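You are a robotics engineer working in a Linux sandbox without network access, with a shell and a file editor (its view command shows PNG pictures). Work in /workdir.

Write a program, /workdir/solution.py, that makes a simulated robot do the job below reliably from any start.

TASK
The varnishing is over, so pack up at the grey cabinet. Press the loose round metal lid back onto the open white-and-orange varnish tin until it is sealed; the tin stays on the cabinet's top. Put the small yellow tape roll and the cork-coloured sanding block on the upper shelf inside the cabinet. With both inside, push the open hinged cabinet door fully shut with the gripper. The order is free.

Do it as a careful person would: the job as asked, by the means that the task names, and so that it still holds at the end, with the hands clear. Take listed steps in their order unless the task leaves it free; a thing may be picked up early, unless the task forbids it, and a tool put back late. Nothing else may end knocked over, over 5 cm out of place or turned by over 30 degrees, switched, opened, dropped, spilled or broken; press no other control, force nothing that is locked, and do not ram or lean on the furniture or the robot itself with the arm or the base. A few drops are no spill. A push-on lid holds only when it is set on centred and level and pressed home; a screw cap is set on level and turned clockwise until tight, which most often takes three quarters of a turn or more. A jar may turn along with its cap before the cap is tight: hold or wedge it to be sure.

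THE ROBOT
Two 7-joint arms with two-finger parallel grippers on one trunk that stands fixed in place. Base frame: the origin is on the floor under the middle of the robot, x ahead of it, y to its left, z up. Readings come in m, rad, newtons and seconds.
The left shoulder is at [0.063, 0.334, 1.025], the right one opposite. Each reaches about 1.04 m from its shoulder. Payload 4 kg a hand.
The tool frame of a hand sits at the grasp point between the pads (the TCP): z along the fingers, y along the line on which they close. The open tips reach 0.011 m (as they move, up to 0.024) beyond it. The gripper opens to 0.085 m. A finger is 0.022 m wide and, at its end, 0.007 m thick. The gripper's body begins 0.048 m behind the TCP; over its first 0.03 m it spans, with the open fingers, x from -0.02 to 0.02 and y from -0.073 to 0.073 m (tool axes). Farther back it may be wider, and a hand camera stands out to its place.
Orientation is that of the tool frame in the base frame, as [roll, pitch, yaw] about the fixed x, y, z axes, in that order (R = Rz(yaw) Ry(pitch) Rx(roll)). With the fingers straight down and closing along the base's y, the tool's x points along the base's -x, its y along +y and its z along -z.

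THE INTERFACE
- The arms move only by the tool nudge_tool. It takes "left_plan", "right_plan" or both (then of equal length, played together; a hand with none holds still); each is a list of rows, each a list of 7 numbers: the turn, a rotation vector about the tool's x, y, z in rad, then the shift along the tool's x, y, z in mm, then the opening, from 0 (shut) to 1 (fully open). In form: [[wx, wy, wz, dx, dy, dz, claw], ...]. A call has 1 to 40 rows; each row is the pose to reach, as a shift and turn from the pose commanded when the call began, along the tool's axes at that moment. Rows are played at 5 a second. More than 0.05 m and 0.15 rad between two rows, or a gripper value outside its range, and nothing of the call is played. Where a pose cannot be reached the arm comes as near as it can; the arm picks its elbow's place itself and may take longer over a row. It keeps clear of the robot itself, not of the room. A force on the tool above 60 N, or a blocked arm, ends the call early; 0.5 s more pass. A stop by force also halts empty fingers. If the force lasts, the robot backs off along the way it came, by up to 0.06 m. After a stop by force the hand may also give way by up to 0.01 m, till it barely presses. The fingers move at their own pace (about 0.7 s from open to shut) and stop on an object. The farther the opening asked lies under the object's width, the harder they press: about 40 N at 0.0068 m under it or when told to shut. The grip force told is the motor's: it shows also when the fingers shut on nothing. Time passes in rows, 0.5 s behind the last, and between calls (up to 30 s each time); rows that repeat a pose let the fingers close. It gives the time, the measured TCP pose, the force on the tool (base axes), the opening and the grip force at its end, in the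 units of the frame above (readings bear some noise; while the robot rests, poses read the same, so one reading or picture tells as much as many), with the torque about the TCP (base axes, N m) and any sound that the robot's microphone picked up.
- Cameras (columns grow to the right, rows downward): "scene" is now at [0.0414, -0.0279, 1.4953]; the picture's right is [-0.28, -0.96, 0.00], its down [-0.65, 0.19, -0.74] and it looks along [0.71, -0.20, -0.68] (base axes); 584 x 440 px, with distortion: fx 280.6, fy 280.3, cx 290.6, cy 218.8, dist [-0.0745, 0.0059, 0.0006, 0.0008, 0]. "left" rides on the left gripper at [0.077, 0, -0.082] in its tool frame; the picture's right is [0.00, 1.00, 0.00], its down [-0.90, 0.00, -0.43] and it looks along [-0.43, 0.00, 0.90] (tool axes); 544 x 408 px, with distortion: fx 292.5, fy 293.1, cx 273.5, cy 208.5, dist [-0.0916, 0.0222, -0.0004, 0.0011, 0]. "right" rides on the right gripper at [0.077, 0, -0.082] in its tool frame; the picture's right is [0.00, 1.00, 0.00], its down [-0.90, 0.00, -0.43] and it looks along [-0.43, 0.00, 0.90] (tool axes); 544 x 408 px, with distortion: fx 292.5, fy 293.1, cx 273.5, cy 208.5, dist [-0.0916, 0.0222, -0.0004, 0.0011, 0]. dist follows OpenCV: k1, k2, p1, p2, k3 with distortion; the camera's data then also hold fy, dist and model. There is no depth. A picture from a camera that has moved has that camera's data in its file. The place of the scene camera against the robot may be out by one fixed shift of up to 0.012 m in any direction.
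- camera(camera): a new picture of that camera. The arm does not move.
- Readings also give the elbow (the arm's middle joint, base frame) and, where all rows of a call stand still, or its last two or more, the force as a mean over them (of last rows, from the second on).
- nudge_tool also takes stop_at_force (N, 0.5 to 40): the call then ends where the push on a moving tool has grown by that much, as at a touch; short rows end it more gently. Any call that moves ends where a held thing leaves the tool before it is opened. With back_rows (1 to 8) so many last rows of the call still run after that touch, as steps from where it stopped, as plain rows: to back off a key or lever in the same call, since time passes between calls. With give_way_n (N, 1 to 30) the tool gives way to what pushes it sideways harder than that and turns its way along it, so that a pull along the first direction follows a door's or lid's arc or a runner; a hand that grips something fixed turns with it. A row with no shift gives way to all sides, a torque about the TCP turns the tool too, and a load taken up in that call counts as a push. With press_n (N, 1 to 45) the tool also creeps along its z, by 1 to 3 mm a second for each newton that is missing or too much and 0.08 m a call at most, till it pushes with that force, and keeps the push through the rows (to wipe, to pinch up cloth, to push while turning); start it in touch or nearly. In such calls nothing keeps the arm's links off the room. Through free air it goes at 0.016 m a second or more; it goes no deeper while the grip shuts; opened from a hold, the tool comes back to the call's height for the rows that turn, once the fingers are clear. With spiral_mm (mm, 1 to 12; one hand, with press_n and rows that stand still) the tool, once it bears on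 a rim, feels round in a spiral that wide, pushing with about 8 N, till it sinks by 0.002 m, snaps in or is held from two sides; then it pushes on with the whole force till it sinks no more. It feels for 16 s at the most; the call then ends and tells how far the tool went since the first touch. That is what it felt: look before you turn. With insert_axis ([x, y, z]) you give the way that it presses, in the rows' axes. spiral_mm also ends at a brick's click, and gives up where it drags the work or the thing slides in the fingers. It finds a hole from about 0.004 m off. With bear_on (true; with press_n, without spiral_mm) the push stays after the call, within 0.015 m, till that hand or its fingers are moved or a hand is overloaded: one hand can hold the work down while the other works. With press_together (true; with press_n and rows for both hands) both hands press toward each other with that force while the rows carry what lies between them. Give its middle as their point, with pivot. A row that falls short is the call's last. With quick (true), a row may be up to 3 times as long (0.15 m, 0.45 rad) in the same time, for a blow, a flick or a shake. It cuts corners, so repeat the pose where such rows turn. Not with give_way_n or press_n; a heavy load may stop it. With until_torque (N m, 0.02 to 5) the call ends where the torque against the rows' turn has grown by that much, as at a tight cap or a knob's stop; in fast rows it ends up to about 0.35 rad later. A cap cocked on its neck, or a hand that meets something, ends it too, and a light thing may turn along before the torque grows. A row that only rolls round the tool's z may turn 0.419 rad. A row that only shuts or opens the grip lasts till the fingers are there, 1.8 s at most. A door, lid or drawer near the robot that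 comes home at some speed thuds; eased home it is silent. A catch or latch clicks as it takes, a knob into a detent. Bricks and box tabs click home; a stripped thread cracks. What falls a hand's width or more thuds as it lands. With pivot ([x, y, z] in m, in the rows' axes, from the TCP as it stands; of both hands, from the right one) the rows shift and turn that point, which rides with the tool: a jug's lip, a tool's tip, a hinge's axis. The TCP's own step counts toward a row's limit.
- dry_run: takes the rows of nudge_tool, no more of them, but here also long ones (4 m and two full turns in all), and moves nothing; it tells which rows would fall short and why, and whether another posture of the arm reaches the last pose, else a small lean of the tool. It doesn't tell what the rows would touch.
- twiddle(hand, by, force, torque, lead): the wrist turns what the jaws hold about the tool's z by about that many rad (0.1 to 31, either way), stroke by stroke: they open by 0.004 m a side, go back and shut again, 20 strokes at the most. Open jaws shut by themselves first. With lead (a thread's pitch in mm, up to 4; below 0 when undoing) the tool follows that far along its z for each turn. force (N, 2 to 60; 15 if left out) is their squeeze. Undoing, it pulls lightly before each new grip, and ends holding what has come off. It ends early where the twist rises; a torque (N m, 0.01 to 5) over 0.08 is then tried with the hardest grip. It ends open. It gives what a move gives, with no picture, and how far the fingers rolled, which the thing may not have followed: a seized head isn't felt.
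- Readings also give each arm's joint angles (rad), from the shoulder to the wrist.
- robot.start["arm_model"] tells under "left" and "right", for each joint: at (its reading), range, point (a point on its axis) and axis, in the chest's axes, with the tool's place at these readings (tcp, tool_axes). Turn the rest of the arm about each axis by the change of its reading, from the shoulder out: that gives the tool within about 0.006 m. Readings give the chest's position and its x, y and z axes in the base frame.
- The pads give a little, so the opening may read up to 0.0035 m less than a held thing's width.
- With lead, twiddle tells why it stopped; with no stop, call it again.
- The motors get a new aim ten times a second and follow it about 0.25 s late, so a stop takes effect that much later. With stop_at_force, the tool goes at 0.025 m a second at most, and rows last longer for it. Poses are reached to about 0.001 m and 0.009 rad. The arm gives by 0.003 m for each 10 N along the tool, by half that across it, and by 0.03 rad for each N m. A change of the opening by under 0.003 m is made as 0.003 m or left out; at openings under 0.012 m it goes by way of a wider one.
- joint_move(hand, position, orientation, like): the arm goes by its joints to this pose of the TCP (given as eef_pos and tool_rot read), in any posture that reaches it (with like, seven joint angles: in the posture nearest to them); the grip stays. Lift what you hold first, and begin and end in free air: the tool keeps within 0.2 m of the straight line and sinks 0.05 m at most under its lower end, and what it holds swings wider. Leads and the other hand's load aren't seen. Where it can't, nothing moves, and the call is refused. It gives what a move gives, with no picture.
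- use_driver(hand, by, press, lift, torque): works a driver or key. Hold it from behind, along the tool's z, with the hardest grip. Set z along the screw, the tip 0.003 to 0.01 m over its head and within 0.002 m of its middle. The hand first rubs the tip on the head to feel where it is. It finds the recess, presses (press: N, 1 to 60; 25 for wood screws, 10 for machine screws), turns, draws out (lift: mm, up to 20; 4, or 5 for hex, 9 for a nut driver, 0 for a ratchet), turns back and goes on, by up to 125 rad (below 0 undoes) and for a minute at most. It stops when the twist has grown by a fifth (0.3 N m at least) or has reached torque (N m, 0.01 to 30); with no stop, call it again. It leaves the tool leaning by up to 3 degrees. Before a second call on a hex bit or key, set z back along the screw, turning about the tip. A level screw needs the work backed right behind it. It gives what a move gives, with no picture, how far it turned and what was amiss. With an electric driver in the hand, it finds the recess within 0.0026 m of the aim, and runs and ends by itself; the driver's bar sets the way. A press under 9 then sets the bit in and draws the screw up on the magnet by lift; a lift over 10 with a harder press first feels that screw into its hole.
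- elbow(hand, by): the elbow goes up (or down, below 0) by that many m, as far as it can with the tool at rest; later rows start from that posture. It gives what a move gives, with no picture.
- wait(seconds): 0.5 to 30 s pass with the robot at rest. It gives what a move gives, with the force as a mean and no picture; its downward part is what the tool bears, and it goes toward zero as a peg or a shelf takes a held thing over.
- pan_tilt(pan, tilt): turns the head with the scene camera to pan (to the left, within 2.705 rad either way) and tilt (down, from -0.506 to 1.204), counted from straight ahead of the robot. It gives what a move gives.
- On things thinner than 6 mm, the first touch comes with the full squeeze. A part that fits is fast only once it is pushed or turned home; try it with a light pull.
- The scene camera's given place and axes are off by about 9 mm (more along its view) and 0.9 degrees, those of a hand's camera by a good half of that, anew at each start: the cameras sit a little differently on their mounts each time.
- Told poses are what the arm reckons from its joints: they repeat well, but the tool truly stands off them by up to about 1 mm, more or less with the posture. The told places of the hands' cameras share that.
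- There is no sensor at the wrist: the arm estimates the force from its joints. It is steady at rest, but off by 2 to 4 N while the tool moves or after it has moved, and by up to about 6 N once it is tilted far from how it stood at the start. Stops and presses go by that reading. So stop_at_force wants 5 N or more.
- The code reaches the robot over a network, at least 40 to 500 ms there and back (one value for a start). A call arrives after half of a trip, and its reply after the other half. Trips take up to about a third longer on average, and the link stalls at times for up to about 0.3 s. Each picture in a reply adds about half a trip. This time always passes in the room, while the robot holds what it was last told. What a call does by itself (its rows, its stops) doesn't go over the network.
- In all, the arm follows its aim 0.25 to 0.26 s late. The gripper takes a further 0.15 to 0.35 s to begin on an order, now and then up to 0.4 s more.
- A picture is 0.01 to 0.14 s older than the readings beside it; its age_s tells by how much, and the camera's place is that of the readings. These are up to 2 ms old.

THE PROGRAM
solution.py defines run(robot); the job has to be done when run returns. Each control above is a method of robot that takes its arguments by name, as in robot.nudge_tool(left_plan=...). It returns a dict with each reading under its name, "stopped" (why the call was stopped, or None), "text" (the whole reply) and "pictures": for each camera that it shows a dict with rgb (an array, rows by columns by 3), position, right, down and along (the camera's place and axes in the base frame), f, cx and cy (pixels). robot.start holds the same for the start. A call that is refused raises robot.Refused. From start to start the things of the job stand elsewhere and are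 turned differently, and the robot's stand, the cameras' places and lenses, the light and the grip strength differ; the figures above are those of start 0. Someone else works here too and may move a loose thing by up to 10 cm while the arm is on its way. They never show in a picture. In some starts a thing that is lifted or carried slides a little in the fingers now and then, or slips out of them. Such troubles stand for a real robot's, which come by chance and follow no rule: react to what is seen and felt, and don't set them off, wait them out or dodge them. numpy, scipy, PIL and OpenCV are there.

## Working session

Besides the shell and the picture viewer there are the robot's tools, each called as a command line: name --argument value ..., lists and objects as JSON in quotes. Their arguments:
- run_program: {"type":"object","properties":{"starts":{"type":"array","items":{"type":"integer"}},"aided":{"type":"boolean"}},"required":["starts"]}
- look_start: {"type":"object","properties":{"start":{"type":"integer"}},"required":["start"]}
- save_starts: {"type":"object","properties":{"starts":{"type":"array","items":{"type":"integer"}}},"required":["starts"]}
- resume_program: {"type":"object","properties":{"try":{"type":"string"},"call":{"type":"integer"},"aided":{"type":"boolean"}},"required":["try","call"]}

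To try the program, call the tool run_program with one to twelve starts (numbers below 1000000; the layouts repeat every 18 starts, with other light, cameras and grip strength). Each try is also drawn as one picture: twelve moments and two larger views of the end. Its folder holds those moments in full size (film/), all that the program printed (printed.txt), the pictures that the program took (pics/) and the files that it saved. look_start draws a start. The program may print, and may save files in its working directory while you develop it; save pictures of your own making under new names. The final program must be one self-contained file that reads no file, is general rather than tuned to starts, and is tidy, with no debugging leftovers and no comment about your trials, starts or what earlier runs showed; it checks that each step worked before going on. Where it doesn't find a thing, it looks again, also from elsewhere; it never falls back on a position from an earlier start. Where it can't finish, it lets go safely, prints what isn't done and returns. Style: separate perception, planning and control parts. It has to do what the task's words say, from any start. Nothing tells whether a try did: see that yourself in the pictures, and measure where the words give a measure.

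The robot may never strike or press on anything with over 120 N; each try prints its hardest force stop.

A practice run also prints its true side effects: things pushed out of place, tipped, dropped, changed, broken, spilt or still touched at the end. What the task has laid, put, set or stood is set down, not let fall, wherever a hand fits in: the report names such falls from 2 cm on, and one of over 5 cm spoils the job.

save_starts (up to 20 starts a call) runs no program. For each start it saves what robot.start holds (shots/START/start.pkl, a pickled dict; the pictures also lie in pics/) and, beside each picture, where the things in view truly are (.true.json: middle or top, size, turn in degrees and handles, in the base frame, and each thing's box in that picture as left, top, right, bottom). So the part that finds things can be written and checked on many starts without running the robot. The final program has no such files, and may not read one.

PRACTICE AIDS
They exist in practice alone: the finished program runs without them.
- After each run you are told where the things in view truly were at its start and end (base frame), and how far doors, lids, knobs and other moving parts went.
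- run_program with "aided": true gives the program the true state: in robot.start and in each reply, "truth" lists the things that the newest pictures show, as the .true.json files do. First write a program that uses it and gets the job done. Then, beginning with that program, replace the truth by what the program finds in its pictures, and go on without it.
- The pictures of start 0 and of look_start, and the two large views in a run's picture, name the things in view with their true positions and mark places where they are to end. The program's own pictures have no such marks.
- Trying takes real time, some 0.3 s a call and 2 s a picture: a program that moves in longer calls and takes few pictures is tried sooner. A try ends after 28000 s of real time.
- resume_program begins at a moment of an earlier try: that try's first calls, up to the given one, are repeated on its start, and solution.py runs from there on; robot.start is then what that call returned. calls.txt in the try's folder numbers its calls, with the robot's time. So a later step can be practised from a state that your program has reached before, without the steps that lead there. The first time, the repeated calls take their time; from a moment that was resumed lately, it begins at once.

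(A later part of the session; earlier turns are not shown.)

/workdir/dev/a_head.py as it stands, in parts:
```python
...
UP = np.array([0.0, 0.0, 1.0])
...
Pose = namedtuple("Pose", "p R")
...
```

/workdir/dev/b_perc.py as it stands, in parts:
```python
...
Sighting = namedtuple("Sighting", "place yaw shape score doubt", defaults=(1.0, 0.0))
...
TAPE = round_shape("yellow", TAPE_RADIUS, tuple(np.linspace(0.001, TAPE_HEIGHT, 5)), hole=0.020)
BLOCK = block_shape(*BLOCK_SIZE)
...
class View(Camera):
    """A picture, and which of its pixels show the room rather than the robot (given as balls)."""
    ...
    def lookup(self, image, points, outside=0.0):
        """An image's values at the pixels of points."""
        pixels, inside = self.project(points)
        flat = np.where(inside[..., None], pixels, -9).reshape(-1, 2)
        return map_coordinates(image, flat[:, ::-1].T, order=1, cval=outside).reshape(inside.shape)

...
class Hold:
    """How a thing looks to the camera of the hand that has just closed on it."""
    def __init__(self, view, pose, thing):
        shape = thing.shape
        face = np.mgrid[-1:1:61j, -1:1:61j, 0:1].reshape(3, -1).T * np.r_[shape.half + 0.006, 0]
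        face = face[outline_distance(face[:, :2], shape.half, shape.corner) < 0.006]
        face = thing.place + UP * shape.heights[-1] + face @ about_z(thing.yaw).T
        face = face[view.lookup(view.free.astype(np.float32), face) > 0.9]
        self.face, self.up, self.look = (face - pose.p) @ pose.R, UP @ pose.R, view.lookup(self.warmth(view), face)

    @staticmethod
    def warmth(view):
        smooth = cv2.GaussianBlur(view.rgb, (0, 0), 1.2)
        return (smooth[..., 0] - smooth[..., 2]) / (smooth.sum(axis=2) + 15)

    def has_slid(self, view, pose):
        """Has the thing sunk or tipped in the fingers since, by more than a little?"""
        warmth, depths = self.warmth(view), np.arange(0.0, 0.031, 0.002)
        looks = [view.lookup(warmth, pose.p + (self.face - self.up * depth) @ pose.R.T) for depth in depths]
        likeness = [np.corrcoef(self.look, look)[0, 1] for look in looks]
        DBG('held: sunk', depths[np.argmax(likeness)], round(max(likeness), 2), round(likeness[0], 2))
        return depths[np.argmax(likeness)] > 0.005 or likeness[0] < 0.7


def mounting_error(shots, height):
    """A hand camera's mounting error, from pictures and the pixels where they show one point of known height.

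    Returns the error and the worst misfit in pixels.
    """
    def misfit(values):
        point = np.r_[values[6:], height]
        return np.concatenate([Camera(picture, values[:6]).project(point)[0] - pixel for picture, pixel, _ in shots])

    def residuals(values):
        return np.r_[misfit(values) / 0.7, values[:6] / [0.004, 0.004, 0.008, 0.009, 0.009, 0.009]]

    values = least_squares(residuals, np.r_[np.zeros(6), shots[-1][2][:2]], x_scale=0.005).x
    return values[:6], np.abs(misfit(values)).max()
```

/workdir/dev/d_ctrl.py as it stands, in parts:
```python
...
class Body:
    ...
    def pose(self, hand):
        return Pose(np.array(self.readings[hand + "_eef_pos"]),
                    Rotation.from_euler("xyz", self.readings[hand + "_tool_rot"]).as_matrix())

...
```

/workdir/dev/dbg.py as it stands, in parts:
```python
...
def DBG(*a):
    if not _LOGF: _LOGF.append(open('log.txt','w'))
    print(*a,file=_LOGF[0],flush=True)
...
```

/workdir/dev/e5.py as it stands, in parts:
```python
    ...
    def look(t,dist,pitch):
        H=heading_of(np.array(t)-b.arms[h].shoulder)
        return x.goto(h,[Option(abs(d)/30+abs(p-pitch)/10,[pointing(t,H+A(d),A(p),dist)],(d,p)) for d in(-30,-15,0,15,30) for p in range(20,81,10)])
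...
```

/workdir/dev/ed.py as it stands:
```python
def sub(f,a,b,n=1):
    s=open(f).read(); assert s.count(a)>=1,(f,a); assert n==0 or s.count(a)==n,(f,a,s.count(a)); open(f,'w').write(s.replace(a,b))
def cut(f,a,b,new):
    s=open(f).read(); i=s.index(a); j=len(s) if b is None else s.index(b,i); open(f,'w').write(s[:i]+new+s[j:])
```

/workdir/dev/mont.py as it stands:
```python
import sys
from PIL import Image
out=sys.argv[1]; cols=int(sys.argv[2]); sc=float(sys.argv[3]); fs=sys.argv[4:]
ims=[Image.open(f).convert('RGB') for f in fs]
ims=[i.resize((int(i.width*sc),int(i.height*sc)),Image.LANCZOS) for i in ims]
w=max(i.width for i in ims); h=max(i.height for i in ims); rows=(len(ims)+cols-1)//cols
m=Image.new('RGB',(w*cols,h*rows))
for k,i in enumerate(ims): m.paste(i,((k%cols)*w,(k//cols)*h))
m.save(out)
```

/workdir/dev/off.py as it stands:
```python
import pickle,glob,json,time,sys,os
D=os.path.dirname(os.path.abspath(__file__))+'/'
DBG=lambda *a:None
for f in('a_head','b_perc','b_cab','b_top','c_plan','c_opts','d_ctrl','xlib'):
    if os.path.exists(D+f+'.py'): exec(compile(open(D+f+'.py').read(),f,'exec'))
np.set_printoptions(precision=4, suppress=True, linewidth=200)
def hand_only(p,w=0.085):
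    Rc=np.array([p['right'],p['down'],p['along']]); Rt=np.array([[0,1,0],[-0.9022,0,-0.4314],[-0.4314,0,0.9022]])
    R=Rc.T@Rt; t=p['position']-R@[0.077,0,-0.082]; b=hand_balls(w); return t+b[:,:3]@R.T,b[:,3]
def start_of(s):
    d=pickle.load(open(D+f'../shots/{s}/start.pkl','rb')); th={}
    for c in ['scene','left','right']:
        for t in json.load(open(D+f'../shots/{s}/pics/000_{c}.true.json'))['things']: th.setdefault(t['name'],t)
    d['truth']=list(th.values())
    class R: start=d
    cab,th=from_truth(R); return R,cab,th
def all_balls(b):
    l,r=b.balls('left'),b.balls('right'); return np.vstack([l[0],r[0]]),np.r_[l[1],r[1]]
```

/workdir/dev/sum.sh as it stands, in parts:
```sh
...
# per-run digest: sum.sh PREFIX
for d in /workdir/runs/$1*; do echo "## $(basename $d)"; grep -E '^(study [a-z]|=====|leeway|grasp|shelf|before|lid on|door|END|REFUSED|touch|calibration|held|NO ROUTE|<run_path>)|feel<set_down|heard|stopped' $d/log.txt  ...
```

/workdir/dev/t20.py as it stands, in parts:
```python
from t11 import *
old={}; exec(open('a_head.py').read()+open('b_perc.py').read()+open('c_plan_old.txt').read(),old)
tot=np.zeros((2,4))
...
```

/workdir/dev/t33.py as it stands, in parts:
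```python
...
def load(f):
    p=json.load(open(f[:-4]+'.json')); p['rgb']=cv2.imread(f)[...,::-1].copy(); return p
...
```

```bash
cd /workdir/runs; for d in 031_*; do echo "## $d"; grep -E '^(held|shelf|lid on|door|grasp|NO ROUTE|REFUSED|END|<run_path>)|heard|press<press|stopped' $d/log.txt | sed -E 's/np.float(64|32)//g;s/array//g;s/<run_path>.//;s/  +/ /g;s/(\.[0-9]{4})[0-9]+/\1/g;s/[()]//g' | grep -v -E 'held: sunk 0.00[024]? (1.0|0.9[0-9]?) (1.0|0.9[0-9]?)$|held: sunk 0.0 |feel<(set_down|push<|push_home)|^door [0-9N]' | cut -c1-190; done | head -230
```

```text
## 031_start66
grasp tape right [50. 40.] True 0.015 1.0
held: gripped [ 0.0007, -0.0004, 0. ], 0.8964
held: sunk 0.03 0.13 0.07
Trouble: it slid in the fingers
grasp tape left [30. 60.] True 0.0 1.0
held: gripped [-0.0007, 0.0003, 0. ], 0.9398
shelf tape None
shelf tape [ 0.1163, -0.2206, 0.482 ], [0.0014, 0.0005, 0. ], 0.9279
grasp block right [92.8879 40. ] True 0.0 1.0
held: gripped [ 0.0015, -0.0007, 0. ], 0.9912
Trouble: it slid in the fingers
grasp block right [92.8228 40. ] True 0.0 1.0
held: gripped [ 0.0015, -0.0003, 0. ], 0.9924
Trouble: it slid in the fingers
grasp block right [92.988 40. ] True 0.0 1.0
held: gripped [0.001, 0. , 0. ], 0.9921
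Trouble: it slid in the fingers
grasp block right [92.3303 50. ] True 0.0 1.0
Trouble: it no longer lay where it was seen
grasp block right [91.822 40. ] True 0.015 1.0
held: gripped [ 0.001 , -0.0011, 0. ], 0.9875
shelf block [ 0.155 , -0.0994, 0.482 ], [0.0031, 0.0039, 0. ], 0.9794
 . r 492.7 push_home<run<pursue [0.4548 0.0777 0.8388] err [0.3 0.3 0.2] 0.004 F [0.2, -0.6, -0.6] w 0.0 20.2 heard: click
door gap -0.0028 True
lid on tin [0.6996 0.0668 1.017 ] [-0.0216 0.0001 0.117 ] 0.9615
lid on tin [0.7305 0.0665 1.017 ] [ 0.0093 -0.0002 0.117 ] 0.9433
 . r 605.8 press<press<centre_and_press [0.7272 0.0643 1.0467] err [-1.2 -0.9 -3.1] 0.029 F [-6.3, -6.5, 26.2] w 0.0 22.3 heard: snap
END [True, True, True, True] 615.8
## 031_start67
grasp tape right [30. 30.] True 0.015 1.0
held: gripped [0.0008, 0.0006, 0. ], 0.8767
REFUSED [ 0.4132 0.571 -0.2685 1.705 1.8515 -0.7777 -1.1056]
Trouble: it slid in the fingers
grasp tape right [30. 30.] True 0.015 1.0
held: gripped [0.0009, 0.0007, 0. ], 0.8703
REFUSED [-0.2018 0.1548 -0.5073 2.318 1.0045 -0.4706 -0.6138]
shelf tape [ 0.1188, -0.2211, 0.482 ], [0.0035, 0.002 , 0. ], 0.9214
grasp block left [-170.2238 40. ] True 0.0 1.0
held: gripped [0.0115, 0.0011, 0. ], 0.9121
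held: sunk 0.002 0.71 0.71
shelf block [ 0.1169, -0.1009, 0.482 ], [0.002 , 0.0007, 0. ], 0.9501
door gap -0.0027 True
lid on tin [ 0.7083 -0.0443 1.017 ] [-0.0209 -0.0056 0.117 ] 0.9593
lid on tin [ 0.7382 -0.0374 1.017 ] [0.0089 0.0013 0.117 ] 0.9496
 . l 520.3 press<press<centre_and_press [ 0.731 -0.0334 1.0454] err [-1. 0.6 -3.6] 0.031 F [-7.6, 2.5, 26.5] w 0.0 25.6 heard: snap
END [True, True, True, True] 530.9
## 031_start68
grasp tape left [-40. 60.] True 0.015 1.0
grasp tape left [-20. 50.] True 0.0 1.0
held: gripped [0.0006, 0.0009, 0. ], 0.9198
held: sunk 0.002 0.88 0.88
shelf tape [ 0.1143, -0.1405, 0.482 ], [-0.0001, -0.0008, 0. ], 0.9468
grasp block right [30.3719 50. ] True 0.015 1.0
held: gripped [-0.0016, 0.0002, 0. ], 0.9851
held: sunk 0.006 0.99 0.91
Trouble: it slid in the fingers
grasp block right [30.5911 50. ] True 0.015 1.0
held: gripped [-0.0016, -0.0001, 0. ], 0.9841
shelf block None
shelf block [ 0.1164, -0.2607, 0.482 ], [0.0015, 0.0004, 0. ], 0.9551
 . r 359.1 push_home<run<pursue [ 0.5207 -0.0623 0.8386] err [-0.2 0.3 0. ] 0.003 F [0.1, 4.6, -0.7] w 0.0 20.3 heard: click
door gap -0.0024 True
lid on tin [0.6679 0.0529 1.017 ] [-0.0158 -0.015 0.117 ] 0.9736
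lid on tin [0.6887 0.0743 1.017 ] [0.0049 0.0064 0.117 ] 0.9548
 . r 478.6 press<press<centre_and_press [0.6862 0.0733 1.0461] err [-0.4 0.3 -3.7] 0.034 F [-5.9, -1.5, 25.6] w 0.0 24.2 heard: snap
END [True, True, True, True] 488.8
## 031_start69
grasp tape right [40. 50.] True 0.0 1.0
held: gripped [0.0002, 0.0003, 0. ], 0.9107
shelf tape [ 0.1191, -0.0999, 0.482 ], [0.0028, 0.003 , 0. ], 0.9143
grasp block right [24.8124 50. ] True 0.015 1.0
held: gripped [-0.0016, -0.0009, 0. ], 0.9854
shelf block [ 0.1176, -0.2202, 0.482 ], [0.002 , 0.0017, 0. ], 0.9271
 . r 256.1 push_home<run<pursue [0.5862 0.017 0.845 ] err [ 0.3 0.1 -0.5] 0.003 F [-1.7, -1.3, 0.1] w 0.0 24.9 heard: click
door gap -0.0001 True
lid on tin [ 0.9102 -0.0174 1.017 ] [-0.0148 -0.0151 0.117 ] 0.9947
lid on tin [0.9304 0.0042 1.017 ] [0.0055 0.0065 0.117 ] 0.9708
 . r 388.9 press<press<centre_and_press [ 0.919 -0.0001 1.0437] err [-0.8 -0.2 -3.7] 0.042 F [-5.8, -2.0, 25.6] w 0.0 21.1 heard: snap
END [True, True, True, True] 401.5
## 031_start70
grasp tape left [-10. 60.] True 0.015 1.0
grasp tape left [ 0. 50.] True 0.0 1.0
held: gripped [0.0007, 0.0009, 0. ], 0.9161
 . l 151.1 swing<fetch<run<pursue [0.6302 0.2707 0.9886] err [138.6 73.6 -8.7] 0.451 F [0.3, -0.6, 1.6] w 0.04 2.0 stopped left hand: the held thing left the tool; the commanded pose is now 
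Slipped: it slipped out of the fingers
grasp tape left [70. 40.] True 0.0 1.0
held: gripped [-0.0005, 0.0004, 0. ], 0.9166
shelf tape [ 0.1521, -0.2609, 0.482 ], [0.0022, 0.0008, 0. ], 0.9241
grasp block left [147.2229 60. ] True 0.0 1.0
held: gripped [0.0012, 0.0005, 0. ], 0.9827
 . l 289.5 go<fetch<run [0.3848 0.4094 0.9893] err [-0.1 -0. -0.1] 0.004 F [-2.2, -1.8, -1.1] w 0.0508 0.0 stopped in row 3 left hand: the held thing left the tool; the commanded pose is now
Slipped: it slipped out of the fingers
grasp block left [147.556 50. ] True 0.0 1.0
held: gripped [ 0.0016, -0.0002, 0. ], 0.9801
shelf block None
shelf block [ 0.1513, -0.099 , 0.482 ], [0.0002, 0.0016, 0. ], 0.9647
door gap -0.0018 True
lid on tin [ 0.7372 -0.0278 1.017 ] [-0.0221 0.0071 0.117 ] 0.9727
lid on tin [ 0.7676 -0.0363 1.017 ] [ 0.0083 -0.0015 0.117 ] 0.9642
 . l 546.8 press<press<centre_and_press [ 0.7611 -0.033 1.0445] err [-0.3 0.1 -4.5] 0.04 F [-7.3, 3.6, 25.6] w 0.0 26.7 heard: snap
END [True, True, True, True] 558.7
## 031_start71
grasp tape left [100. 60.] True 0.0 1.0
held: gripped [ 0.0003, -0.0002, 0. ], 0.9202
 . l 129.7 go<fetch<run [0.6254 0.4997 0.9896] err [0. 0.1 0.2] 0.004 F [-1.0, 0.3, -0.3] w 0.0492 0.0 stopped in row 3 left hand: the held thing left the tool; the commanded pose is now the
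Slipped: it slipped out of the fingers
grasp tape left [50. 50.] True 0.0 1.0
held: gripped [ 0.0007, -0.0002, 0. ], 0.9518
shelf tape None
shelf tape [ 0.1505, -0.261 , 0.482 ], [ 0.0011, -0.0004, 0. ], 0.9373
grasp block left [140.5717 75. ] False 0.015 1.0
grasp block left [140.6127 40. ] True 0.06 1.0
held: gripped [-0.0016, 0.0006, 0. ], 0.9678
shelf block [ 0.1541, -0.0992, 0.482 ], [0.0023, 0.0035, 0. ], 0.9691
 . r 385.0 push_home<run<pursue [0.4783 0.1325 0.8455] err [ 0.3 -0.6 0. ] 0.004 F [-0.6, -2.4, 1.9] w 0.0 30.5 heard: click
door gap -0.0001 True
lid on tin [0.6326 0.2065 1.017 ] [-0.0206 -0.0062 0.117 ] 0.9769
lid on tin [0.6609 0.2147 1.017 ] [0.0076 0.002 0.117 ] 0.9489
 . r 517.6 press<press<centre_and_press [0.6552 0.2099 1.0452] err [-0.5 -0.1 -3.8] 0.033 F [-5.9, -7.7, 25.6] w 0.0 28.1 heard: snap
END [True, True, True, True] 531.3
## 031_start72
grasp tape right [50. 30.] True 0.06 1.0
Trouble: the fingers missed it
grasp tape right [30. 50.] True 0.015 1.0
held: gripped [ 0.0004, -0.0009, 0. ], 0.9038
shelf tape [ 0.116 , -0.2599, 0.482 ], [0.001 , 0.0001, 0. ], 0.9258
grasp block right [36.8766 40. ] True 0.06 1.0
held: gripped [ 0.001 , -0.0017, 0. ], 0.9976
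shelf block [ 0.1179, -0.1404, 0.482 ], [ 0.0029, -0.0004, 0. ], 0.9631
 . r 252.7 push_home<run<pursue [ 0.5738 -0.0443 0.833 ] err [ 0.4 -0.2 -0.1] 0.002 F [1.1, 0.3, 0.6] w 0.0 28.4 heard: click
door gap -0.0013 True
lid on tin [ 0.712 -0.0684 1.017 ] [-0.0144 0.0152 0.117 ] 0.9562
lid on tin [ 0.7331 -0.0898 1.017 ] [ 0.0067 -0.0061 0.117 ] 0.9508
 . r 373.5 press<press<centre_and_press [ 0.7344 -0.0896 1.0466] err [-0.7 -0.6 -3.2] 0.026 F [-5.7, -1.2, 26.4] w 0.0 28.5 heard: snap
END [True, True, True, True] 381.8
## 031_start73
grasp tape right [30. 50.] True 0.015 1.0
held: gripped [ 0.0002, -0.0008, 0. ], 0.9334
shelf tape [ 0.1167, -0.2613, 0.482 ], [0.0021, 0.0003, 0. ], 0.9096
grasp block right [87.6317 50. ] True 0.0 1.0
Trouble: it no longer lay where it was seen
grasp block left [266.3594 50. ] True 0.015 1.0
grasp block left [266.4557 40. ] True 0.0 1.0
held: gripped [-0., -0., 0.], 0.9924
shelf block [ 0.116 , -0.1013, 0.482 ], [ 0.0016, -0.0002, 0. ], 0.9528
door gap -0.0030 True
lid on tin [ 0.7123 -0.0145 1.017 ] [-0.0148 -0.0146 0.117 ] 0.9759
lid on tin [0.7338 0.0044 1.017 ] [0.0068 0.0043 0.117 ] 0.9468
 . r 423.0 press<press<centre_and_press [0.731 0.0032 1.0463] err [-0.6 -0.1 -3.5] 0.029 F [-7.6, -3.8, 26.0] w 0.0 33.2 heard: snap
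END [True, True, True, True] 431.9
## 031_start74
grasp tape right [60. 50.] True 0.0 1.0
Trouble: it no longer lay where it was seen
grasp tape right [30. 50.] True 0.0 1.0
held: gripped [ 0.0011, -0.0005, 0. ], 0.8879
shelf tape [ 0.1172, -0.2616, 0.482 ], [0.0027, 0.0004, 0. ], 0.9355
grasp block left [137.245 50. ] True 0.0 1.0
NO ROUTE no free route leads there
held: gripped [ 0.0007, -0.0022, 0. ], 0.9907
held: sunk 0.014 0.95 0.74
Trouble: it slid in the fingers
grasp block left [136.6732 50. ] True 0.0 1.0
held: gripped [ 0.0007, -0.0022, 0. ], 0.9886
shelf block [ 0.1185, -0.1407, 0.482 ], [0.003, 0.002, 0. ], 0.9318
 . r 364.7 push_home<run<pursue [0.4533 0.0088 0.8388] err [0. 0.7 0.2] 0.003 F [-1.5, -1.8, -0.1] w 0.0 23.7 heard: click
door gap -0.0024 True
lid on tin [0.6335 0.0685 1.017 ] [-0.0187 -0.0079 0.117 ] 0.9751
lid on tin [0.6606 0.0802 1.017 ] [0.0084 0.0038 0.117 ] 0.9540
 . l 487.7 press<press<centre_and_press [0.6654 0.0771 1.0459] err [-1.4 -0.5 -3.2] 0.019 F [-5.5, 1.7, 26.1] w 0.0 18.5 heard: snap
END [True, True, True, True] 498.9
## 031_start75
grasp tape right [-10. 40.] True 0.015 1.0
held: gripped [ 0.0002, -0.0007, 0. ], 0.9082
shelf tape [ 0.1531, -0.2616, 0.482 ], [ 0.0031, -0.0016, 0. ], 0.8994
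grasp block right [ 8.577 50. ] True 0.015 1.0
held: gripped [-0.0005, -0.0017, 0. ], 0.9760
shelf block [ 0.1199, -0.1403, 0.482 ], [ 0.0049, -0.0003, 0. ], 0.9320
 . r 226.9 push_home<run<pursue [ 0.5255 -0.4162 0.8389] err [0. 0.3 0.3] 0.004 F [-1.6, 6.7, 4.9] w 0.0 24.9 heard: click
door gap -0.0035 True
lid on tin [ 0.7149 -0.4178 1.017 ] [-0.0153 0.0148 0.117 ] 0.9535
lid on tin [ 0.7358 -0.4387 1.017 ] [ 0.0056 -0.0061 0.117 ] 0.9444
 . r 343.0 press<press<centre_and_press [ 0.737 -0.4397 1.0462] err [-0.9 -0.6 -3.6] 0.021 F [-5.2, 2.8, 26.7] w 0.0 22.0 heard: snap
END [True, True, True, True] 351.3
## 031_start76
grasp tape left [ 0. 60.] True 0.015 1.0
grasp tape left [-10. 40.] True 0.0 1.0
Trouble: it no longer lay where it was seen
grasp tape left [20. 50.] True 0.0 1.0
held: gripped [ 0.0001, -0.0004, 0. ], 0.9235
shelf tape [ 0.1155, -0.1806, 0.482 ], [ 0.0008, -0.0001, 0. ], 0.9363
grasp block right [123.737 40. ] True 0.015 1.0
held: gripped [0.0009, 0.0003, 0. ], 0.9593
shelf block None
shelf block [ 0.2142, -0.2628, 0.482 ], [0.0049, 0.0009, 0. ], 0.9534
 . r 330.4 push_home<run<pursue [0.4557 0.0059 0.8379] err [-0.1 0.7 -0.7] 0.004 F [2.2, -1.2, -4.0] w 0.0 25.6 heard: click
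door gap -0.0030 True
lid on tin [0.6405 0.0451 1.017 ] [-0.0193 -0.0083 0.117 ] 0.9630
lid on tin [0.6667 0.0575 1.017 ] [0.0069 0.0041 0.117 ] 0.9369
 . l 454.4 press<press<centre_and_press [0.6629 0.0574 1.0465] err [-1.6 -1.1 -3.3] 0.027 F [-7.7, 3.6, 26.4] w 0.0 24.6 heard: snap
END [True, True, True, True] 463.9
## 031_start77
grasp tape right [60. 50.] True 0.0 1.0
held: gripped [-0.0001, 0.0001, 0. ], 0.8757
shelf tape [ 0.1175, -0.2611, 0.482 ], [0.0026, 0.001 , 0. ], 0.9275
grasp block left [146.4121 50. ] True 0.015 1.0
grasp block left [325.8764 50. ] True 0.0 1.0
held: gripped [0.0005, 0.0015, 0. ], 0.9929
REFUSED [ 0.621 0.448 -0.4001 1.8988 1.6022 0.3404 -1.6997]
REFUSED [ 0.9097 0.6201 -0.5104 1.7921 1.4144 0.6858 -1.7699]
shelf block [ 0.1169, -0.1406, 0.482 ], [0.0018, 0.0009, 0. ], 0.9276
door gap -0.0041 True
lid on tin [0.7192 0.0087 1.017 ] [-0.0177 -0.0093 0.117 ] 0.9722
lid on tin [0.7441 0.0242 1.017 ] [0.0072 0.0062 0.117 ] 0.9644
 . l 419.7 press<press<centre_and_press [0.7375 0.027 1.0451] err [-0.2 -0.1 -3.9] 0.032 F [-6.9, 2.1, 25.7] w 0.0 23.8 heard: snap
END [True, True, True, True] 429.8
```

```bash
cd /workdir/runs; grep -E 'held|^<run_path' 031_start66/log.txt 031_start67/log.txt | cut -c1-150; grep -E 'camera' 031_start66/calls.txt | cut -c1-60 | sed -n 1,5p; grep -n -B12 -A3 'TROUBLE' 031_start72/log.txt | cut -c1-230; grep -n -B3 'TROUBLE' 031_start66/log.txt 031_start67/log.txt| cut -c1-200
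```

```text
031_start66/log.txt:held: gripped (array([ 0.0007, -0.0004,  0.    ]), np.float64(0.8964732650739476))
031_start66/log.txt:held: sunk 0.0 0.98 0.98
031_start66/log.txt:held: sunk 0.0 0.99 0.99
031_start66/log.txt:held: sunk 0.03 0.13 0.07
031_start66/log.txt:<run_path>.Trouble: it slid in the fingers
031_start66/log.txt:held: gripped (array([-0.0007,  0.0003,  0.    ]), np.float64(0.9398907103825137))
031_start66/log.txt:held: sunk 0.002 0.99 0.99
031_start66/log.txt:held: sunk 0.002 0.96 0.95
031_start66/log.txt:held: sunk 0.002 0.95 0.95
031_start66/log.txt:held: sunk 0.0 0.89 0.89
031_start66/log.txt:held: gripped (array([ 0.0015, -0.0007,  0.    ]), np.float64(0.9912097111762244))
031_start66/log.txt:held: sunk 0.0 0.99 0.99
031_start66/log.txt:held: sunk 0.0 0.53 0.53
031_start66/log.txt:<run_path>.Trouble: it slid in the fingers
031_start66/log.txt:held: gripped (array([ 0.0015, -0.0003,  0.    ]), np.float64(0.9924843423799582))
031_start66/log.txt:held: sunk 0.0 0.99 0.99
031_start66/log.txt:held: sunk 0.0 0.54 0.54
031_start66/log.txt:<run_path>.Trouble: it slid in the fingers
031_start66/log.txt:held: gripped (array([0.001, 0.   , 0.   ]), np.float64(0.9921259842519685))
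031_start66/log.txt:held: sunk 0.0 0.95 0.95
031_start66/log.txt:held: sunk 0.0 0.52 0.52
031_start66/log.txt:<run_path>.Trouble: it slid in the fingers
031_start66/log.txt:<run_path>.Trouble: it no longer lay where it was seen
031_start66/log.txt:held: gripped (array([ 0.001 , -0.0011,  0.    ]), np.float64(0.9875))
031_start67/log.txt:held: gripped (array([0.0008, 0.0006, 0.    ]), np.float64(0.8767820773930753))
031_start67/log.txt:held: sunk 0.0 0.99 0.99
031_start67/log.txt:held: sunk 0.0 0.9 0.9
031_start67/log.txt:held: sunk 0.0 0.67 0.67
031_start67/log.txt:<run_path>.Trouble: it slid in the fingers
031_start67/log.txt:held: gripped (array([0.0009, 0.0007, 0.    ]), np.float64(0.8703703703703703))
031_start67/log.txt:held: sunk 0.002 0.98 0.97
031_start67/log.txt:held: sunk 0.0 0.91 0.91
031_start67/log.txt:held: gripped (array([0.0115, 0.0011, 0.    ]), np.float64(0.9121006253201708))
031_start67/log.txt:held: sunk 0.0 0.95 0.95
031_start67/log.txt:held: sunk 0.002 0.71 0.71
4 24.7 s camera
6 27.3 s camera
8 30.2 s camera
10 34.2 s camera
12 36.3 s camera
26-study tape (array([ 0.9219, -0.0556,  0.9   ]), np.float64(0.88), np.float64(0.002)) tin(0.724 -0.084 67 s0.94 d5) lid(0.710 0.041 76 s0.92 d3) block(0.727 0.287 -143 s0.95 d4) tape(0.922 -0.056 134 s0.88 d2)
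27-plan 250 379 0.7 None [ 0.684   1.1292  1.4616  0.5926 -1.236   1.264   0.013 ] inf
28-   . r 61.5 swing<reach<face<find [ 0.8424 -0.0612  1.0337] err [0.5 0.5 0. ] 0.005 F [-2.4, 1.8, -0.7] w 0.0851 0.0 
29-study tape (array([ 0.9218, -0.0561,  0.9   ]), np.float64(0.9), np.float64(0.002)) tin(0.724 -0.084 67 s0.94 d5) lid(0.710 0.041 76 s0.92 d3) block(0.727 0.287 -143 s0.95 d4) tape(0.922 -0.056 161 s0.90 d2)
30-carry tape right (np.float64(0.8726646259971648), np.float64(0.5235987755982988)) (array([ 0.797 , -0.2571,  0.482 ]), np.float64(-0.5262288082052913)) sway 1.0 route 6
31-grasp tape right [50. 30.] True 0.06 1.0
32-   . r 75.4 swing<begin<fetch<run [0.8469 0.0223 1.067 ] err [ 0.2 -0.1 -0.1] 0.003 F [-2.3, 1.1, 1.3] w 0.0851 0.0 
33-   . r 77.9 swing<begin<fetch<run [ 0.9155 -0.0636  0.9867] err [-0.3 -0.3 -0. ] 0.002 F [-3.0, -0.2, 2.5] w 0.0851 0.1 
34-study tape (array([ 0.9217, -0.0559,  0.9   ]), np.float64(0.88), np.float64(0.0015)) tin(0.724 -0.084 67 s0.94 d5) lid(0.710 0.041 76 s0.92 d3) block(0.727 0.287 -143 s0.95 d4) tape(0.922 -0.056 141 s0.88 d2)
35-   . r 80.2 go<pick<fetch [ 0.9155 -0.0633  0.987 ] err [-0.2 -0.3  0.3] 0.002 F [-3.0, -0.1, 1.8] w 0.0851 0.1 
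36-   . r 83.3 feel<pick<fetch [ 0.9162 -0.0626  0.9273] err [0.5 0.4 5.6] 0.013 F [-3.8, -0.5, 6.4] w 0.0851 0.2 
37-   . r 84.5 pick<fetch<run [ 0.9156 -0.064   0.9814] err [-0.1 -1.  -5.3] 0.009 F [-3.4, -0.4, 1.0] w 0.0851 0.1 
38:TROUBLE Traceback (most recent call last):
39-  File "solution.py", line 2061, in pursue
40-    task.run()
41-    ~~~~~~~~^^
031_start66/log.txt-45-   . r 107.5 swing<fetch<run<pursue [0.3814 0.0845 0.9266] err [ 0.2 -0.2  0.2] 0.003 F [0.9, 0.5, -1.0] w 0.0608 31.8 
031_start66/log.txt-46-   . r 108.9 swing<fetch<run<pursue [0.3151 0.0499 0.9184] err [-0.4  0.  -0.1] 0.003 F [0.7, 0.4, -0.1] w 0.0608 30.9 
031_start66/log.txt-47-held: sunk 0.03 0.13 0.07
031_start66/log.txt:48:TROUBLE Traceback (most recent call last):
--
031_start66/log.txt-137-held: sunk 0.0 0.99 0.99
031_start66/log.txt-138-   . r 278.1 swing<fetch<run<pursue [0.3471 0.1138 1.0175] err [-0.1 -0.7 -0.3] 0.005 F [0.8, 1.1, -0.1] w 0.062 32.0 
031_start66/log.txt-139-held: sunk 0.0 0.53 0.53
031_start66/log.txt:140:TROUBLE Traceback (most recent call last):
--
031_start66/log.txt-174-held: sunk 0.0 0.99 0.99
031_start66/log.txt-175-   . r 322.2 swing<fetch<run<pursue [0.3494 0.1146 1.0158] err [ 0.  -0.2 -0.2] 0.001 F [-0.9, -0.4, 0.1] w 0.062 31.4 
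031_start66/log.txt-176-held: sunk 0.0 0.54 0.54
031_start66/log.txt:177:TROUBLE Traceback (most recent call last):
--
031_start66/log.txt-210-held: sunk 0.0 0.95 0.95
031_start66/log.txt-211-   . r 365.8 swing<fetch<run<pursue [0.3505 0.1142 1.0135] err [ 0.1 -0.6 -0.6] 0.003 F [0.1, 0.1, -0.7] w 0.062 31.6 
031_start66/log.txt-212-held: sunk 0.0 0.52 0.52
031_start66/log.txt:213:TROUBLE Traceback (most recent call last):
--
031_start66/log.txt-238-grasp block right [92.3303 50.    ] True 0.0 1.0
031_start66/log.txt-239-   . r 395.2 swing<begin<fetch<run [0.3395 0.4246 0.9889] err [-0.2  0.2 -0.3] 0.004 F [-0.4, 0.1, 0.1] w 0.0846 0.1 
031_start66/log.txt-240-study block (array([0.3798, 0.5012, 0.9   ]), np.float64(0.98), np.float64(0.0017)) tin(0.729 0.064 174 s0.76 d54) lid(0.455 0.266 90 s0.92 d2) block(0.380 0.501 92 s0.98 d2)
031_start66/log.txt:241:TROUBLE Traceback (most recent call last):
--
031_start67/log.txt-44-held: sunk 0.0 0.9 0.9
031_start67/log.txt-45-   . r 103.0 swing<fetch<run<pursue [ 0.4058 -0.0848  0.9547] err [-0.7 -0.1  0.3] 0.004 F [1.7, -2.0, -4.4] w 0.0612 34.5 
031_start67/log.txt-46-held: sunk 0.0 0.67 0.67
031_start67/log.txt:47:TROUBLE Traceback (most recent call last):
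```

```bash
cd /workdir/runs; grep -E 'camera' 031_start66/calls.txt | awk '($2>85&&$2<115)||($2>262&&$2<285)'; echo; grep camera 031_start67/calls.txt | awk '($2>85&&$2<106)'; ls 031_start66/pics/*.png | sed 's/.*\///' | tr '\n' ' '; echo; ls 031_start67/pics/*.png | sed 's/.*\///' | tr '\n' ' '; grep -n -B6 -A4 'gripped (array(\[0.0115' 031_start67/log.txt | cut -c1-220
```

```text
24 90.3 s camera
28 97.7 s camera
30 99.5 s camera
32 101.8 s camera
35 109.0 s camera
91 264.1 s camera
95 272.6 s camera
97 274.8 s camera
99 278.2 s camera

25 89.9 s camera
27 92.1 s camera
30 99.4 s camera
32 103.3 s camera
000_left.png 000_right.png 000_scene.png 006_right.png 009_right.png 011_right.png 014_right.png 016_right.png 019_right.png 023_right.png 027_right.png 033_right.png 038_right.png 040_right.png 043_right.png 047_right.png 057_right.png 060_right.png 066_left.png 068_left.png 070_left.png 073_left.png 075_left.png 078_left.png 082_left.png 084_left.png 087_left.png 089_left.png 091_left.png 099_left.png 102_left.png 111_right.png 113_right.png 116_right.png 120_right.png 122_right.png 125_right.png 131_right.png 134_right.png 137_right.png 142_right.png 144_right.png 146_right.png 153_right.png 155_right.png 158_right.png 162_right.png 164_right.png 166_right.png 173_right.png 175_right.png 178_right.png 180_right.png 182_right.png 185_right.png 189_right.png 202_right.png 204_right.png 213_right.png 223_right.png 225_right.png 227_right.png 229_right.png 239_right.png 242_right.png 251_right.png 259_right.png 270_right.png 
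000_left.png 000_right.png 000_scene.png 005_right.png 007_right.png 010_right.png 012_right.png 015_right.png 017_right.png 020_right.png 024_right.png 028_right.png 033_right.png 035_right.png 041_right.png 043_right.png 055_right.png 059_right.png 063_right.png 068_right.png 070_right.png 075_right.png 085_right.png 090_right.png 093_right.png 101_left.png 103_left.png 105_left.png 107_left.png 110_left.png 112_left.png 117_left.png 119_left.png 121_left.png 131_left.png 140_right.png 149_right.png 160_right.png 163_right.png 165_right.png 167_right.png 177_right.png 184_left.png 193_left.png 201_left.png 212_left.png 127-study None None tin(0.727 -0.038 -137 s0.92 d4) lid(0.514 0.104 121 s0.97 d2) block(0.315 0.270 -170 s0.98 d2)
128-   . l 273.0 swing<begin<fetch<run [0.3201 0.2704 0.988 ] err [-0.1 -0.  -0.2] 0.007 F [-1.6, -0.6, -0.1] w 0.0853 0.0 
129-study block (array([0.3188, 0.2708, 0.9   ]), np.float64(0.98), np.float64(0.0014)) tin(0.727 -0.038 -137 s0.92 d4) lid(0.514 0.104 121 s0.97 d2) block(0.319 0.271 -170 s0.98 d1)
130-   . l 275.8 go<pick<fetch [0.3238 0.2721 0.9883] err [0.2 0.4 0.1] 0.004 F [-1.5, -0.2, 0.0] w 0.0853 0.0 
131-   . l 279.4 feel<pick<fetch [0.3237 0.2717 0.9232] err [ 0.1 -0.  -0. ] 0.004 F [-1.3, -1.8, -1.7] w 0.0853 0.1 
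132-   . l 281.4 grip<pick<fetch<run [0.3237 0.2716 0.9233] err [ 0.1 -0.1  0.1] 0.004 F [-1.3, -2.0, -1.7] w 0.062 35.1 
133:held: gripped (array([0.0115, 0.0011, 0.    ]), np.float64(0.9121006253201708))
134-   . l 283.9 go<fetch<run [0.3235 0.2713 0.9887] err [-0.1 -0.4  0.5] 0.003 F [-0.1, -0.3, -0.9] w 0.062 36.0 
135-held: sunk 0.0 0.95 0.95
136-   . l 287.2 swing<fetch<run<pursue [0.3824 0.084  0.9751] err [-0.4  0.   0.2] 0.001 F [-0.6, -0.8, -1.8] w 0.062 36.0 
137-held: sunk 0.002 0.71 0.71
```

```bash
cd /workdir/runs; A=031_start66/pics; B=031_start67/pics; python ../dev/mont.py /tmp/m.png 4 0.68 $A/038_right.png $A/043_right.png $A/047_right.png $A/125_right.png $A/131_right.png $A/134_right.png $A/137_right.png $B/033_right.png $B/043_right.png $B/112_left.png $B/117_left.png $B/121_left.png
```

```text
(no output)
```

View /tmp/m.png

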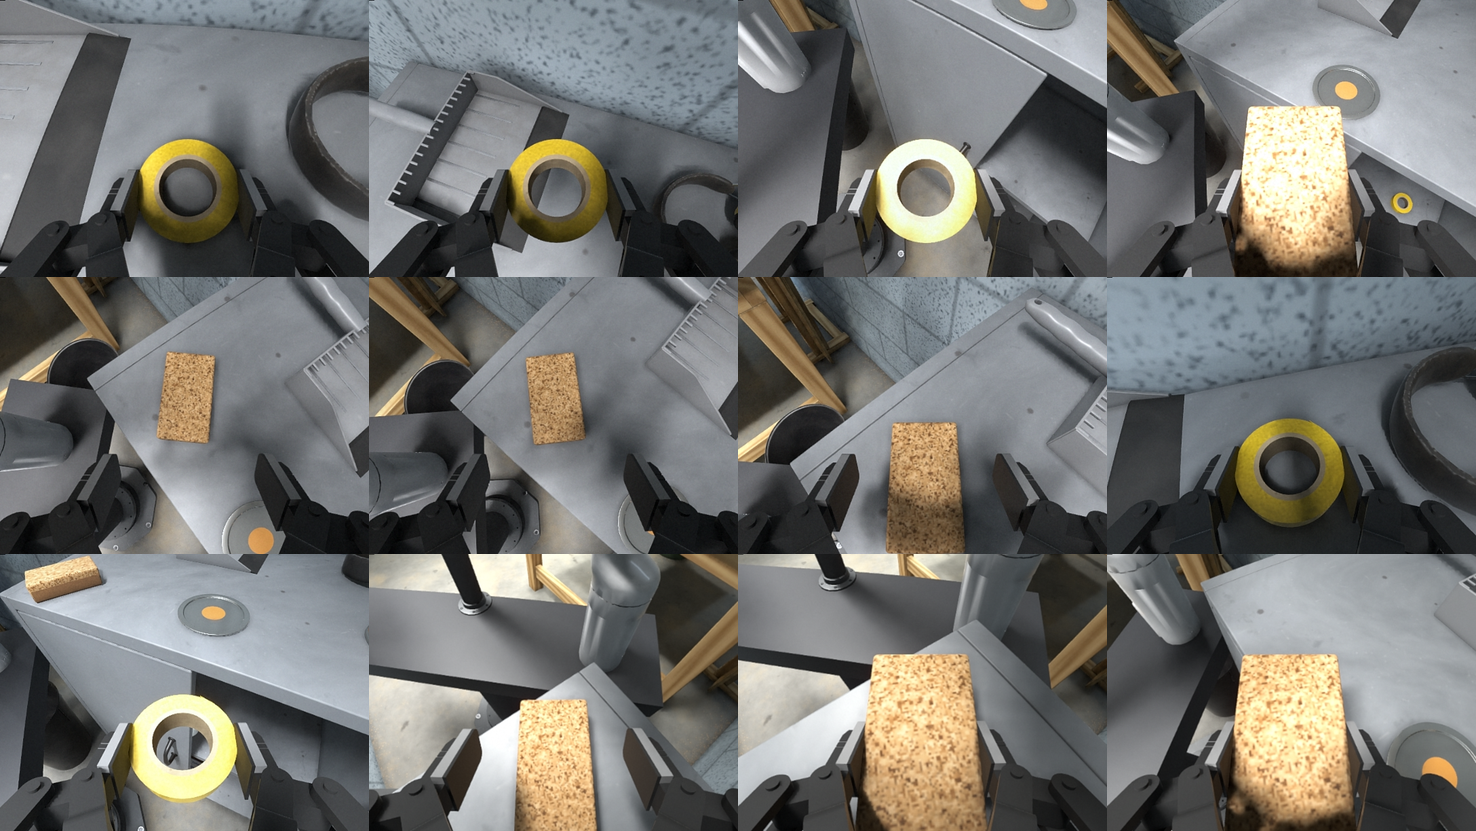

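```bash
cd /workdir/dev; cat > t37.py <<'E'
from t33 import *
def tool(p):
    Rc=np.array([p['right'],p['down'],p['along']]); Rt=np.array([[0,1,0],[-0.9022,0,-0.4314],[-0.4314,0,0.9022]])
    R=Rotation.from_matrix(Rc.T@Rt).as_matrix(); return Pose(p['position']-R@[0.077,0,-0.082],R)
def cases(d):
    pics=[f for f in sorted(glob.glob(d+'/pics/*.png')) if '/000_' not in f]
    times=[float(l.split()[1]) for l in open(d+'/calls.txt') if l.rstrip().endswith('camera')]
    assert len(pics)==len(times),(d,len(pics),len(times))
    err={}; out=[]; t=0
    for l in open(d+'/log.txt'):
        if l.startswith('   . '): t=float(l.split()[2]); hand=l.split()[1]
        elif l.startswith('calibration'): err[hand]=np.array(re.findall(r'\[(.*?)\]',l)[0].split(),float)
        elif l.startswith(('study tape (','study block (')):
            name=l.split()[1]; x,y,yaw=map(float,re.findall(name+r'\((\S+) (\S+) (\S+)',l)[0]); thing=Sighting(np.array([x,y,0.9]),np.radians(yaw),dict(tape=TAPE,block=BLOCK)[name])
        elif l.startswith('held: gripped'): first=pics[np.searchsorted(times,t)]
        elif l.startswith('held: sunk'): out.append((first,pics[np.searchsorted(times,t)],thing,err[hand],l.strip()[11:]))
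    return out
def view(f,e):
    p=load(f); return View(p,e,hand_only(p,0.062)),tool(p)
C=sum(map(cases,sorted(glob.glob('/workdir/runs/023_*')+glob.glob('/workdir/runs/03[1-9]_*'))),[])
if __name__=='__main__':
    import t33,off
    n=0
    for a,b,thing,e,old in C:
        msg=[]; off.DBG=lambda *x:msg.append(x[1:])
        r=Hold(*view(a,e),thing).has_slid(*view(b,e))
        o=[float(x) for x in old.split()]
        if r or o[0]>0.003 or o[2]<0.9 or not msg or msg[0][2]<0.9: print(b[14:],thing.shape.colour,'old',old,'new',r,*[round(float(x),3) for x in (msg[0] if msg else [])])
    print(len(C))
E
cat > /tmp/e.py <<'E'
from ed import *
sub('b_perc.py','''        self.face, self.up, self.look = (face - pose.p) @ pose.R, UP @ pose.R, view.lookup(self.warmth(view), face)

    @staticmethod
    def warmth(view):
        smooth = cv2.GaussianBlur(view.rgb, (0, 0), 1.2)
        return (smooth[..., 0] - smooth[..., 2]) / (smooth.sum(axis=2) + 15)

    def has_slid(self, view, pose):
        """Has the thing sunk or tipped in the fingers since, by more than a little?"""
        warmth, depths = self.warmth(view), np.arange(0.0, 0.031, 0.002)
        looks = [view.lookup(warmth, pose.p + (self.face - self.up * depth) @ pose.R.T) for depth in depths]
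        likeness = [np.corrcoef(self.look, look)[0, 1] for look in looks]
''','''        self.face, self.up, self.look = (face - pose.p) @ pose.R, UP @ pose.R, view.lookup(self.warmth(view), face)

    @staticmethod
    def warmth(view):
        """How warm each pixel's colour is; unknown where glare has washed it out."""
        smooth = cv2.GaussianBlur(view.rgb, (0, 0), 1.2)
        return np.where(smooth[..., 0] < 240, (smooth[..., 0] - smooth[..., 2]) / (smooth.sum(axis=2) + 15), np.nan)

    def has_slid(self, view, pose):
        """Does the view show that the thing has sunk or tipped in the fingers since, by more than a little?"""
        warmth, depths = self.warmth(view), np.arange(0.0, 0.031, 0.002)
        looks = np.array([view.lookup(warmth, pose.p + (self.face - self.up * depth) @ pose.R.T) for depth in depths])
        known = np.isfinite(self.look + looks)
        if known[0].mean() < 0.65:
            return False
        likeness = [np.corrcoef(self.look[both], look[both])[0, 1] for look, both in zip(looks, known)]
''')
E
PYTHONPATH=. python /tmp/e.py; python t37.py
```

```text
023_start54/pics/095_left.png yellow old 0.0 0.86 0.86 new False 0.0 0.97 0.97
023_start54/pics/124_right.png orange old 0.004 0.98 0.94 new False 0.004 0.99 0.95
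023_start54/pics/127_right.png orange old 0.002 0.9 0.86 new False
023_start55/pics/096_right.png orange old 0.002 0.78 0.76 new False 0.002 0.93 0.93
023_start56/pics/087_left.png orange old 0.0 0.96 0.96 new False
023_start57/pics/090_right.png orange old 0.008 0.95 0.75 new True 0.008 0.98 0.76
023_start58/pics/117_right.png orange old 0.0 0.99 0.99 new False
023_start58/pics/119_right.png orange old 0.0 0.91 0.91 new False
023_start59/pics/087_left.png orange old 0.0 0.98 0.98 new False
023_start59/pics/089_left.png orange old 0.0 0.97 0.97 new False
023_start60/pics/039_right.png yellow old 0.002 0.86 0.85 new False 0.002 0.98 0.94
023_start60/pics/094_left.png orange old 0.0 0.84 0.84 new False 0.0 0.92 0.92
023_start60/pics/096_left.png orange old 0.0 0.87 0.87 new False 0.0 0.98 0.98
023_start61/pics/102_right.png orange old 0.004 0.96 0.9 new False 0.004 0.96 0.93
023_start63/pics/085_left.png orange old 0.002 0.94 0.9 new False
023_start63/pics/088_left.png orange old 0.0 0.71 0.71 new False
023_start64/pics/145_right.png orange old 0.0 0.81 0.81 new False
023_start65/pics/103_left.png orange old 0.002 0.83 0.81 new False
023_start65/pics/105_left.png orange old 0.002 0.77 0.77 new False 0.002 0.87 0.85
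031_start66/pics/047_right.png yellow old 0.03 0.13 0.07 new False
031_start66/pics/091_left.png yellow old 0.0 0.89 0.89 new False 0.0 0.97 0.97
031_start66/pics/125_right.png orange old 0.0 0.53 0.53 new False
031_start66/pics/146_right.png orange old 0.0 0.54 0.54 new False
031_start66/pics/166_right.png orange old 0.0 0.52 0.52 new False
031_start67/pics/041_right.png yellow old 0.0 0.9 0.9 new False
031_start67/pics/043_right.png yellow old 0.0 0.67 0.67 new False
031_start67/pics/119_left.png orange old 0.0 0.95 0.95 new False
031_start67/pics/121_left.png orange old 0.002 0.71 0.71 new False
031_start68/pics/068_left.png yellow old 0.002 0.88 0.88 new False 0.002 0.83 0.82
031_start68/pics/070_left.png yellow old 0.0 0.85 0.85 new False 0.0 0.96 0.96
031_start68/pics/106_right.png orange old 0.006 0.99 0.91 new True 0.006 0.99 0.91
031_start70/pics/083_left.png yellow old 0.0 0.88 0.88 new False 0.0 0.96 0.96
031_start70/pics/134_left.png orange old 0.0 0.78 0.78 new False 0.0 0.87 0.87
031_start71/pics/119_left.png orange old 0.0 0.86 0.86 new False
031_start71/pics/121_left.png orange old 0.0 0.81 0.81 new False
031_start72/pics/055_right.png yellow old 0.0 0.88 0.88 new False 0.0 0.85 0.85
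031_start72/pics/057_right.png yellow old 0.0 0.85 0.85 new False 0.0 0.96 0.96
031_start72/pics/088_right.png orange old 0.0 0.87 0.87 new False
031_start73/pics/099_left.png orange old 0.0 0.98 0.98 new False
031_start73/pics/102_left.png orange old 0.0 0.95 0.95 new False
031_start73/pics/104_left.png orange old 0.0 0.81 0.81 new False
031_start74/pics/098_left.png orange old 0.014 0.95 0.74 new False
031_start74/pics/117_left.png orange old 0.0 0.99 0.99 new False
031_start74/pics/119_left.png orange old 0.0 0.86 0.86 new False
031_start74/pics/121_left.png orange old 0.0 0.74 0.74 new False
031_start76/pics/110_right.png orange old 0.0 0.98 0.98 new False
031_start76/pics/112_right.png orange old 0.0 0.8 0.8 new False
031_start77/pics/092_left.png orange old 0.0 0.97 0.97 new False
138
```

```bash
cd /workdir/dev; cat > /tmp/e.py <<'E'
from ed import *
s=open('b_perc.py').read()
a=s.index('        self.face, self.up, self.look = (face'); b=s.index('def mounting_error')
s=s[:a]+'''        self.face, self.up = (face - pose.p) @ pose.R, UP @ pose.R
        self.look, self.glare = view.lookup(self.warmth(view), face), self.glare_on(view, face)

    @staticmethod
    def warmth(view):
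        smooth = cv2.GaussianBlur(view.rgb, (0, 0), 1.2)
        return (smooth[..., 0] - smooth[..., 2]) / (smooth.sum(axis=2) + 15)

    @staticmethod
    def glare_on(view, face):
        return (view.lookup(view.rgb[..., 0], face) > 240).mean() > 0.2

    def has_slid(self, view, pose):
        """Has the thing sunk or tipped in the fingers since, by more than a little? Glare alone also changes its look."""
        warmth, depths = self.warmth(view), np.arange(0.0, 0.031, 0.002)
        faces = [pose.p + (self.face - self.up * depth) @ pose.R.T for depth in depths]
        likeness = [np.corrcoef(self.look, view.lookup(warmth, face))[0, 1] for face in faces]
        DBG('held: sunk', depths[np.argmax(likeness)], round(max(likeness), 2), round(likeness[0], 2))
        if max(likeness) > 0.7:
            return depths[np.argmax(likeness)] > 0.005
        return not (self.glare or self.glare_on(view, faces[0]))


'''+s[b:]
open('b_perc.py','w').write(s)
E
PYTHONPATH=. python /tmp/e.py; python t37.py | awk '/True/ || $6<0.75'; cd ../runs; python ../dev/mont.py /tmp/m.png 3 0.9 031_start72/pics/02[3-9]_right.png 031_start72/pics/0[34]?_right.png; ls 031_start72/pics/0[2-4]*.png
```

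```text
023_start57/pics/090_right.png orange old 0.008 0.95 0.75 new True 0.008 0.95 0.74
023_start63/pics/088_left.png orange old 0.0 0.71 0.71 new False 0.0 0.76 0.76
031_start66/pics/047_right.png yellow old 0.03 0.13 0.07 new False 0.03 0.19 0.09
031_start66/pics/125_right.png orange old 0.0 0.53 0.53 new False 0.0 0.54 0.54
031_start66/pics/146_right.png orange old 0.0 0.54 0.54 new False 0.0 0.55 0.55
031_start66/pics/166_right.png orange old 0.0 0.52 0.52 new False 0.0 0.54 0.54
031_start67/pics/043_right.png yellow old 0.0 0.67 0.67 new False 0.0 0.68 0.68
031_start67/pics/121_left.png orange old 0.002 0.71 0.71 new False 0.0 0.8 0.8
031_start68/pics/106_right.png orange old 0.006 0.99 0.91 new True 0.006 0.99 0.91
031_start74/pics/098_left.png orange old 0.014 0.95 0.74 new True 0.014 0.95 0.74
031_start74/pics/121_left.png orange old 0.0 0.74 0.74 new False 0.0 0.77 0.77
138
031_start72/pics/023_right.png
031_start72/pics/026_right.png
031_start72/pics/030_right.png
031_start72/pics/037_right.png
031_start72/pics/041_right.png
031_start72/pics/045_right.png
```

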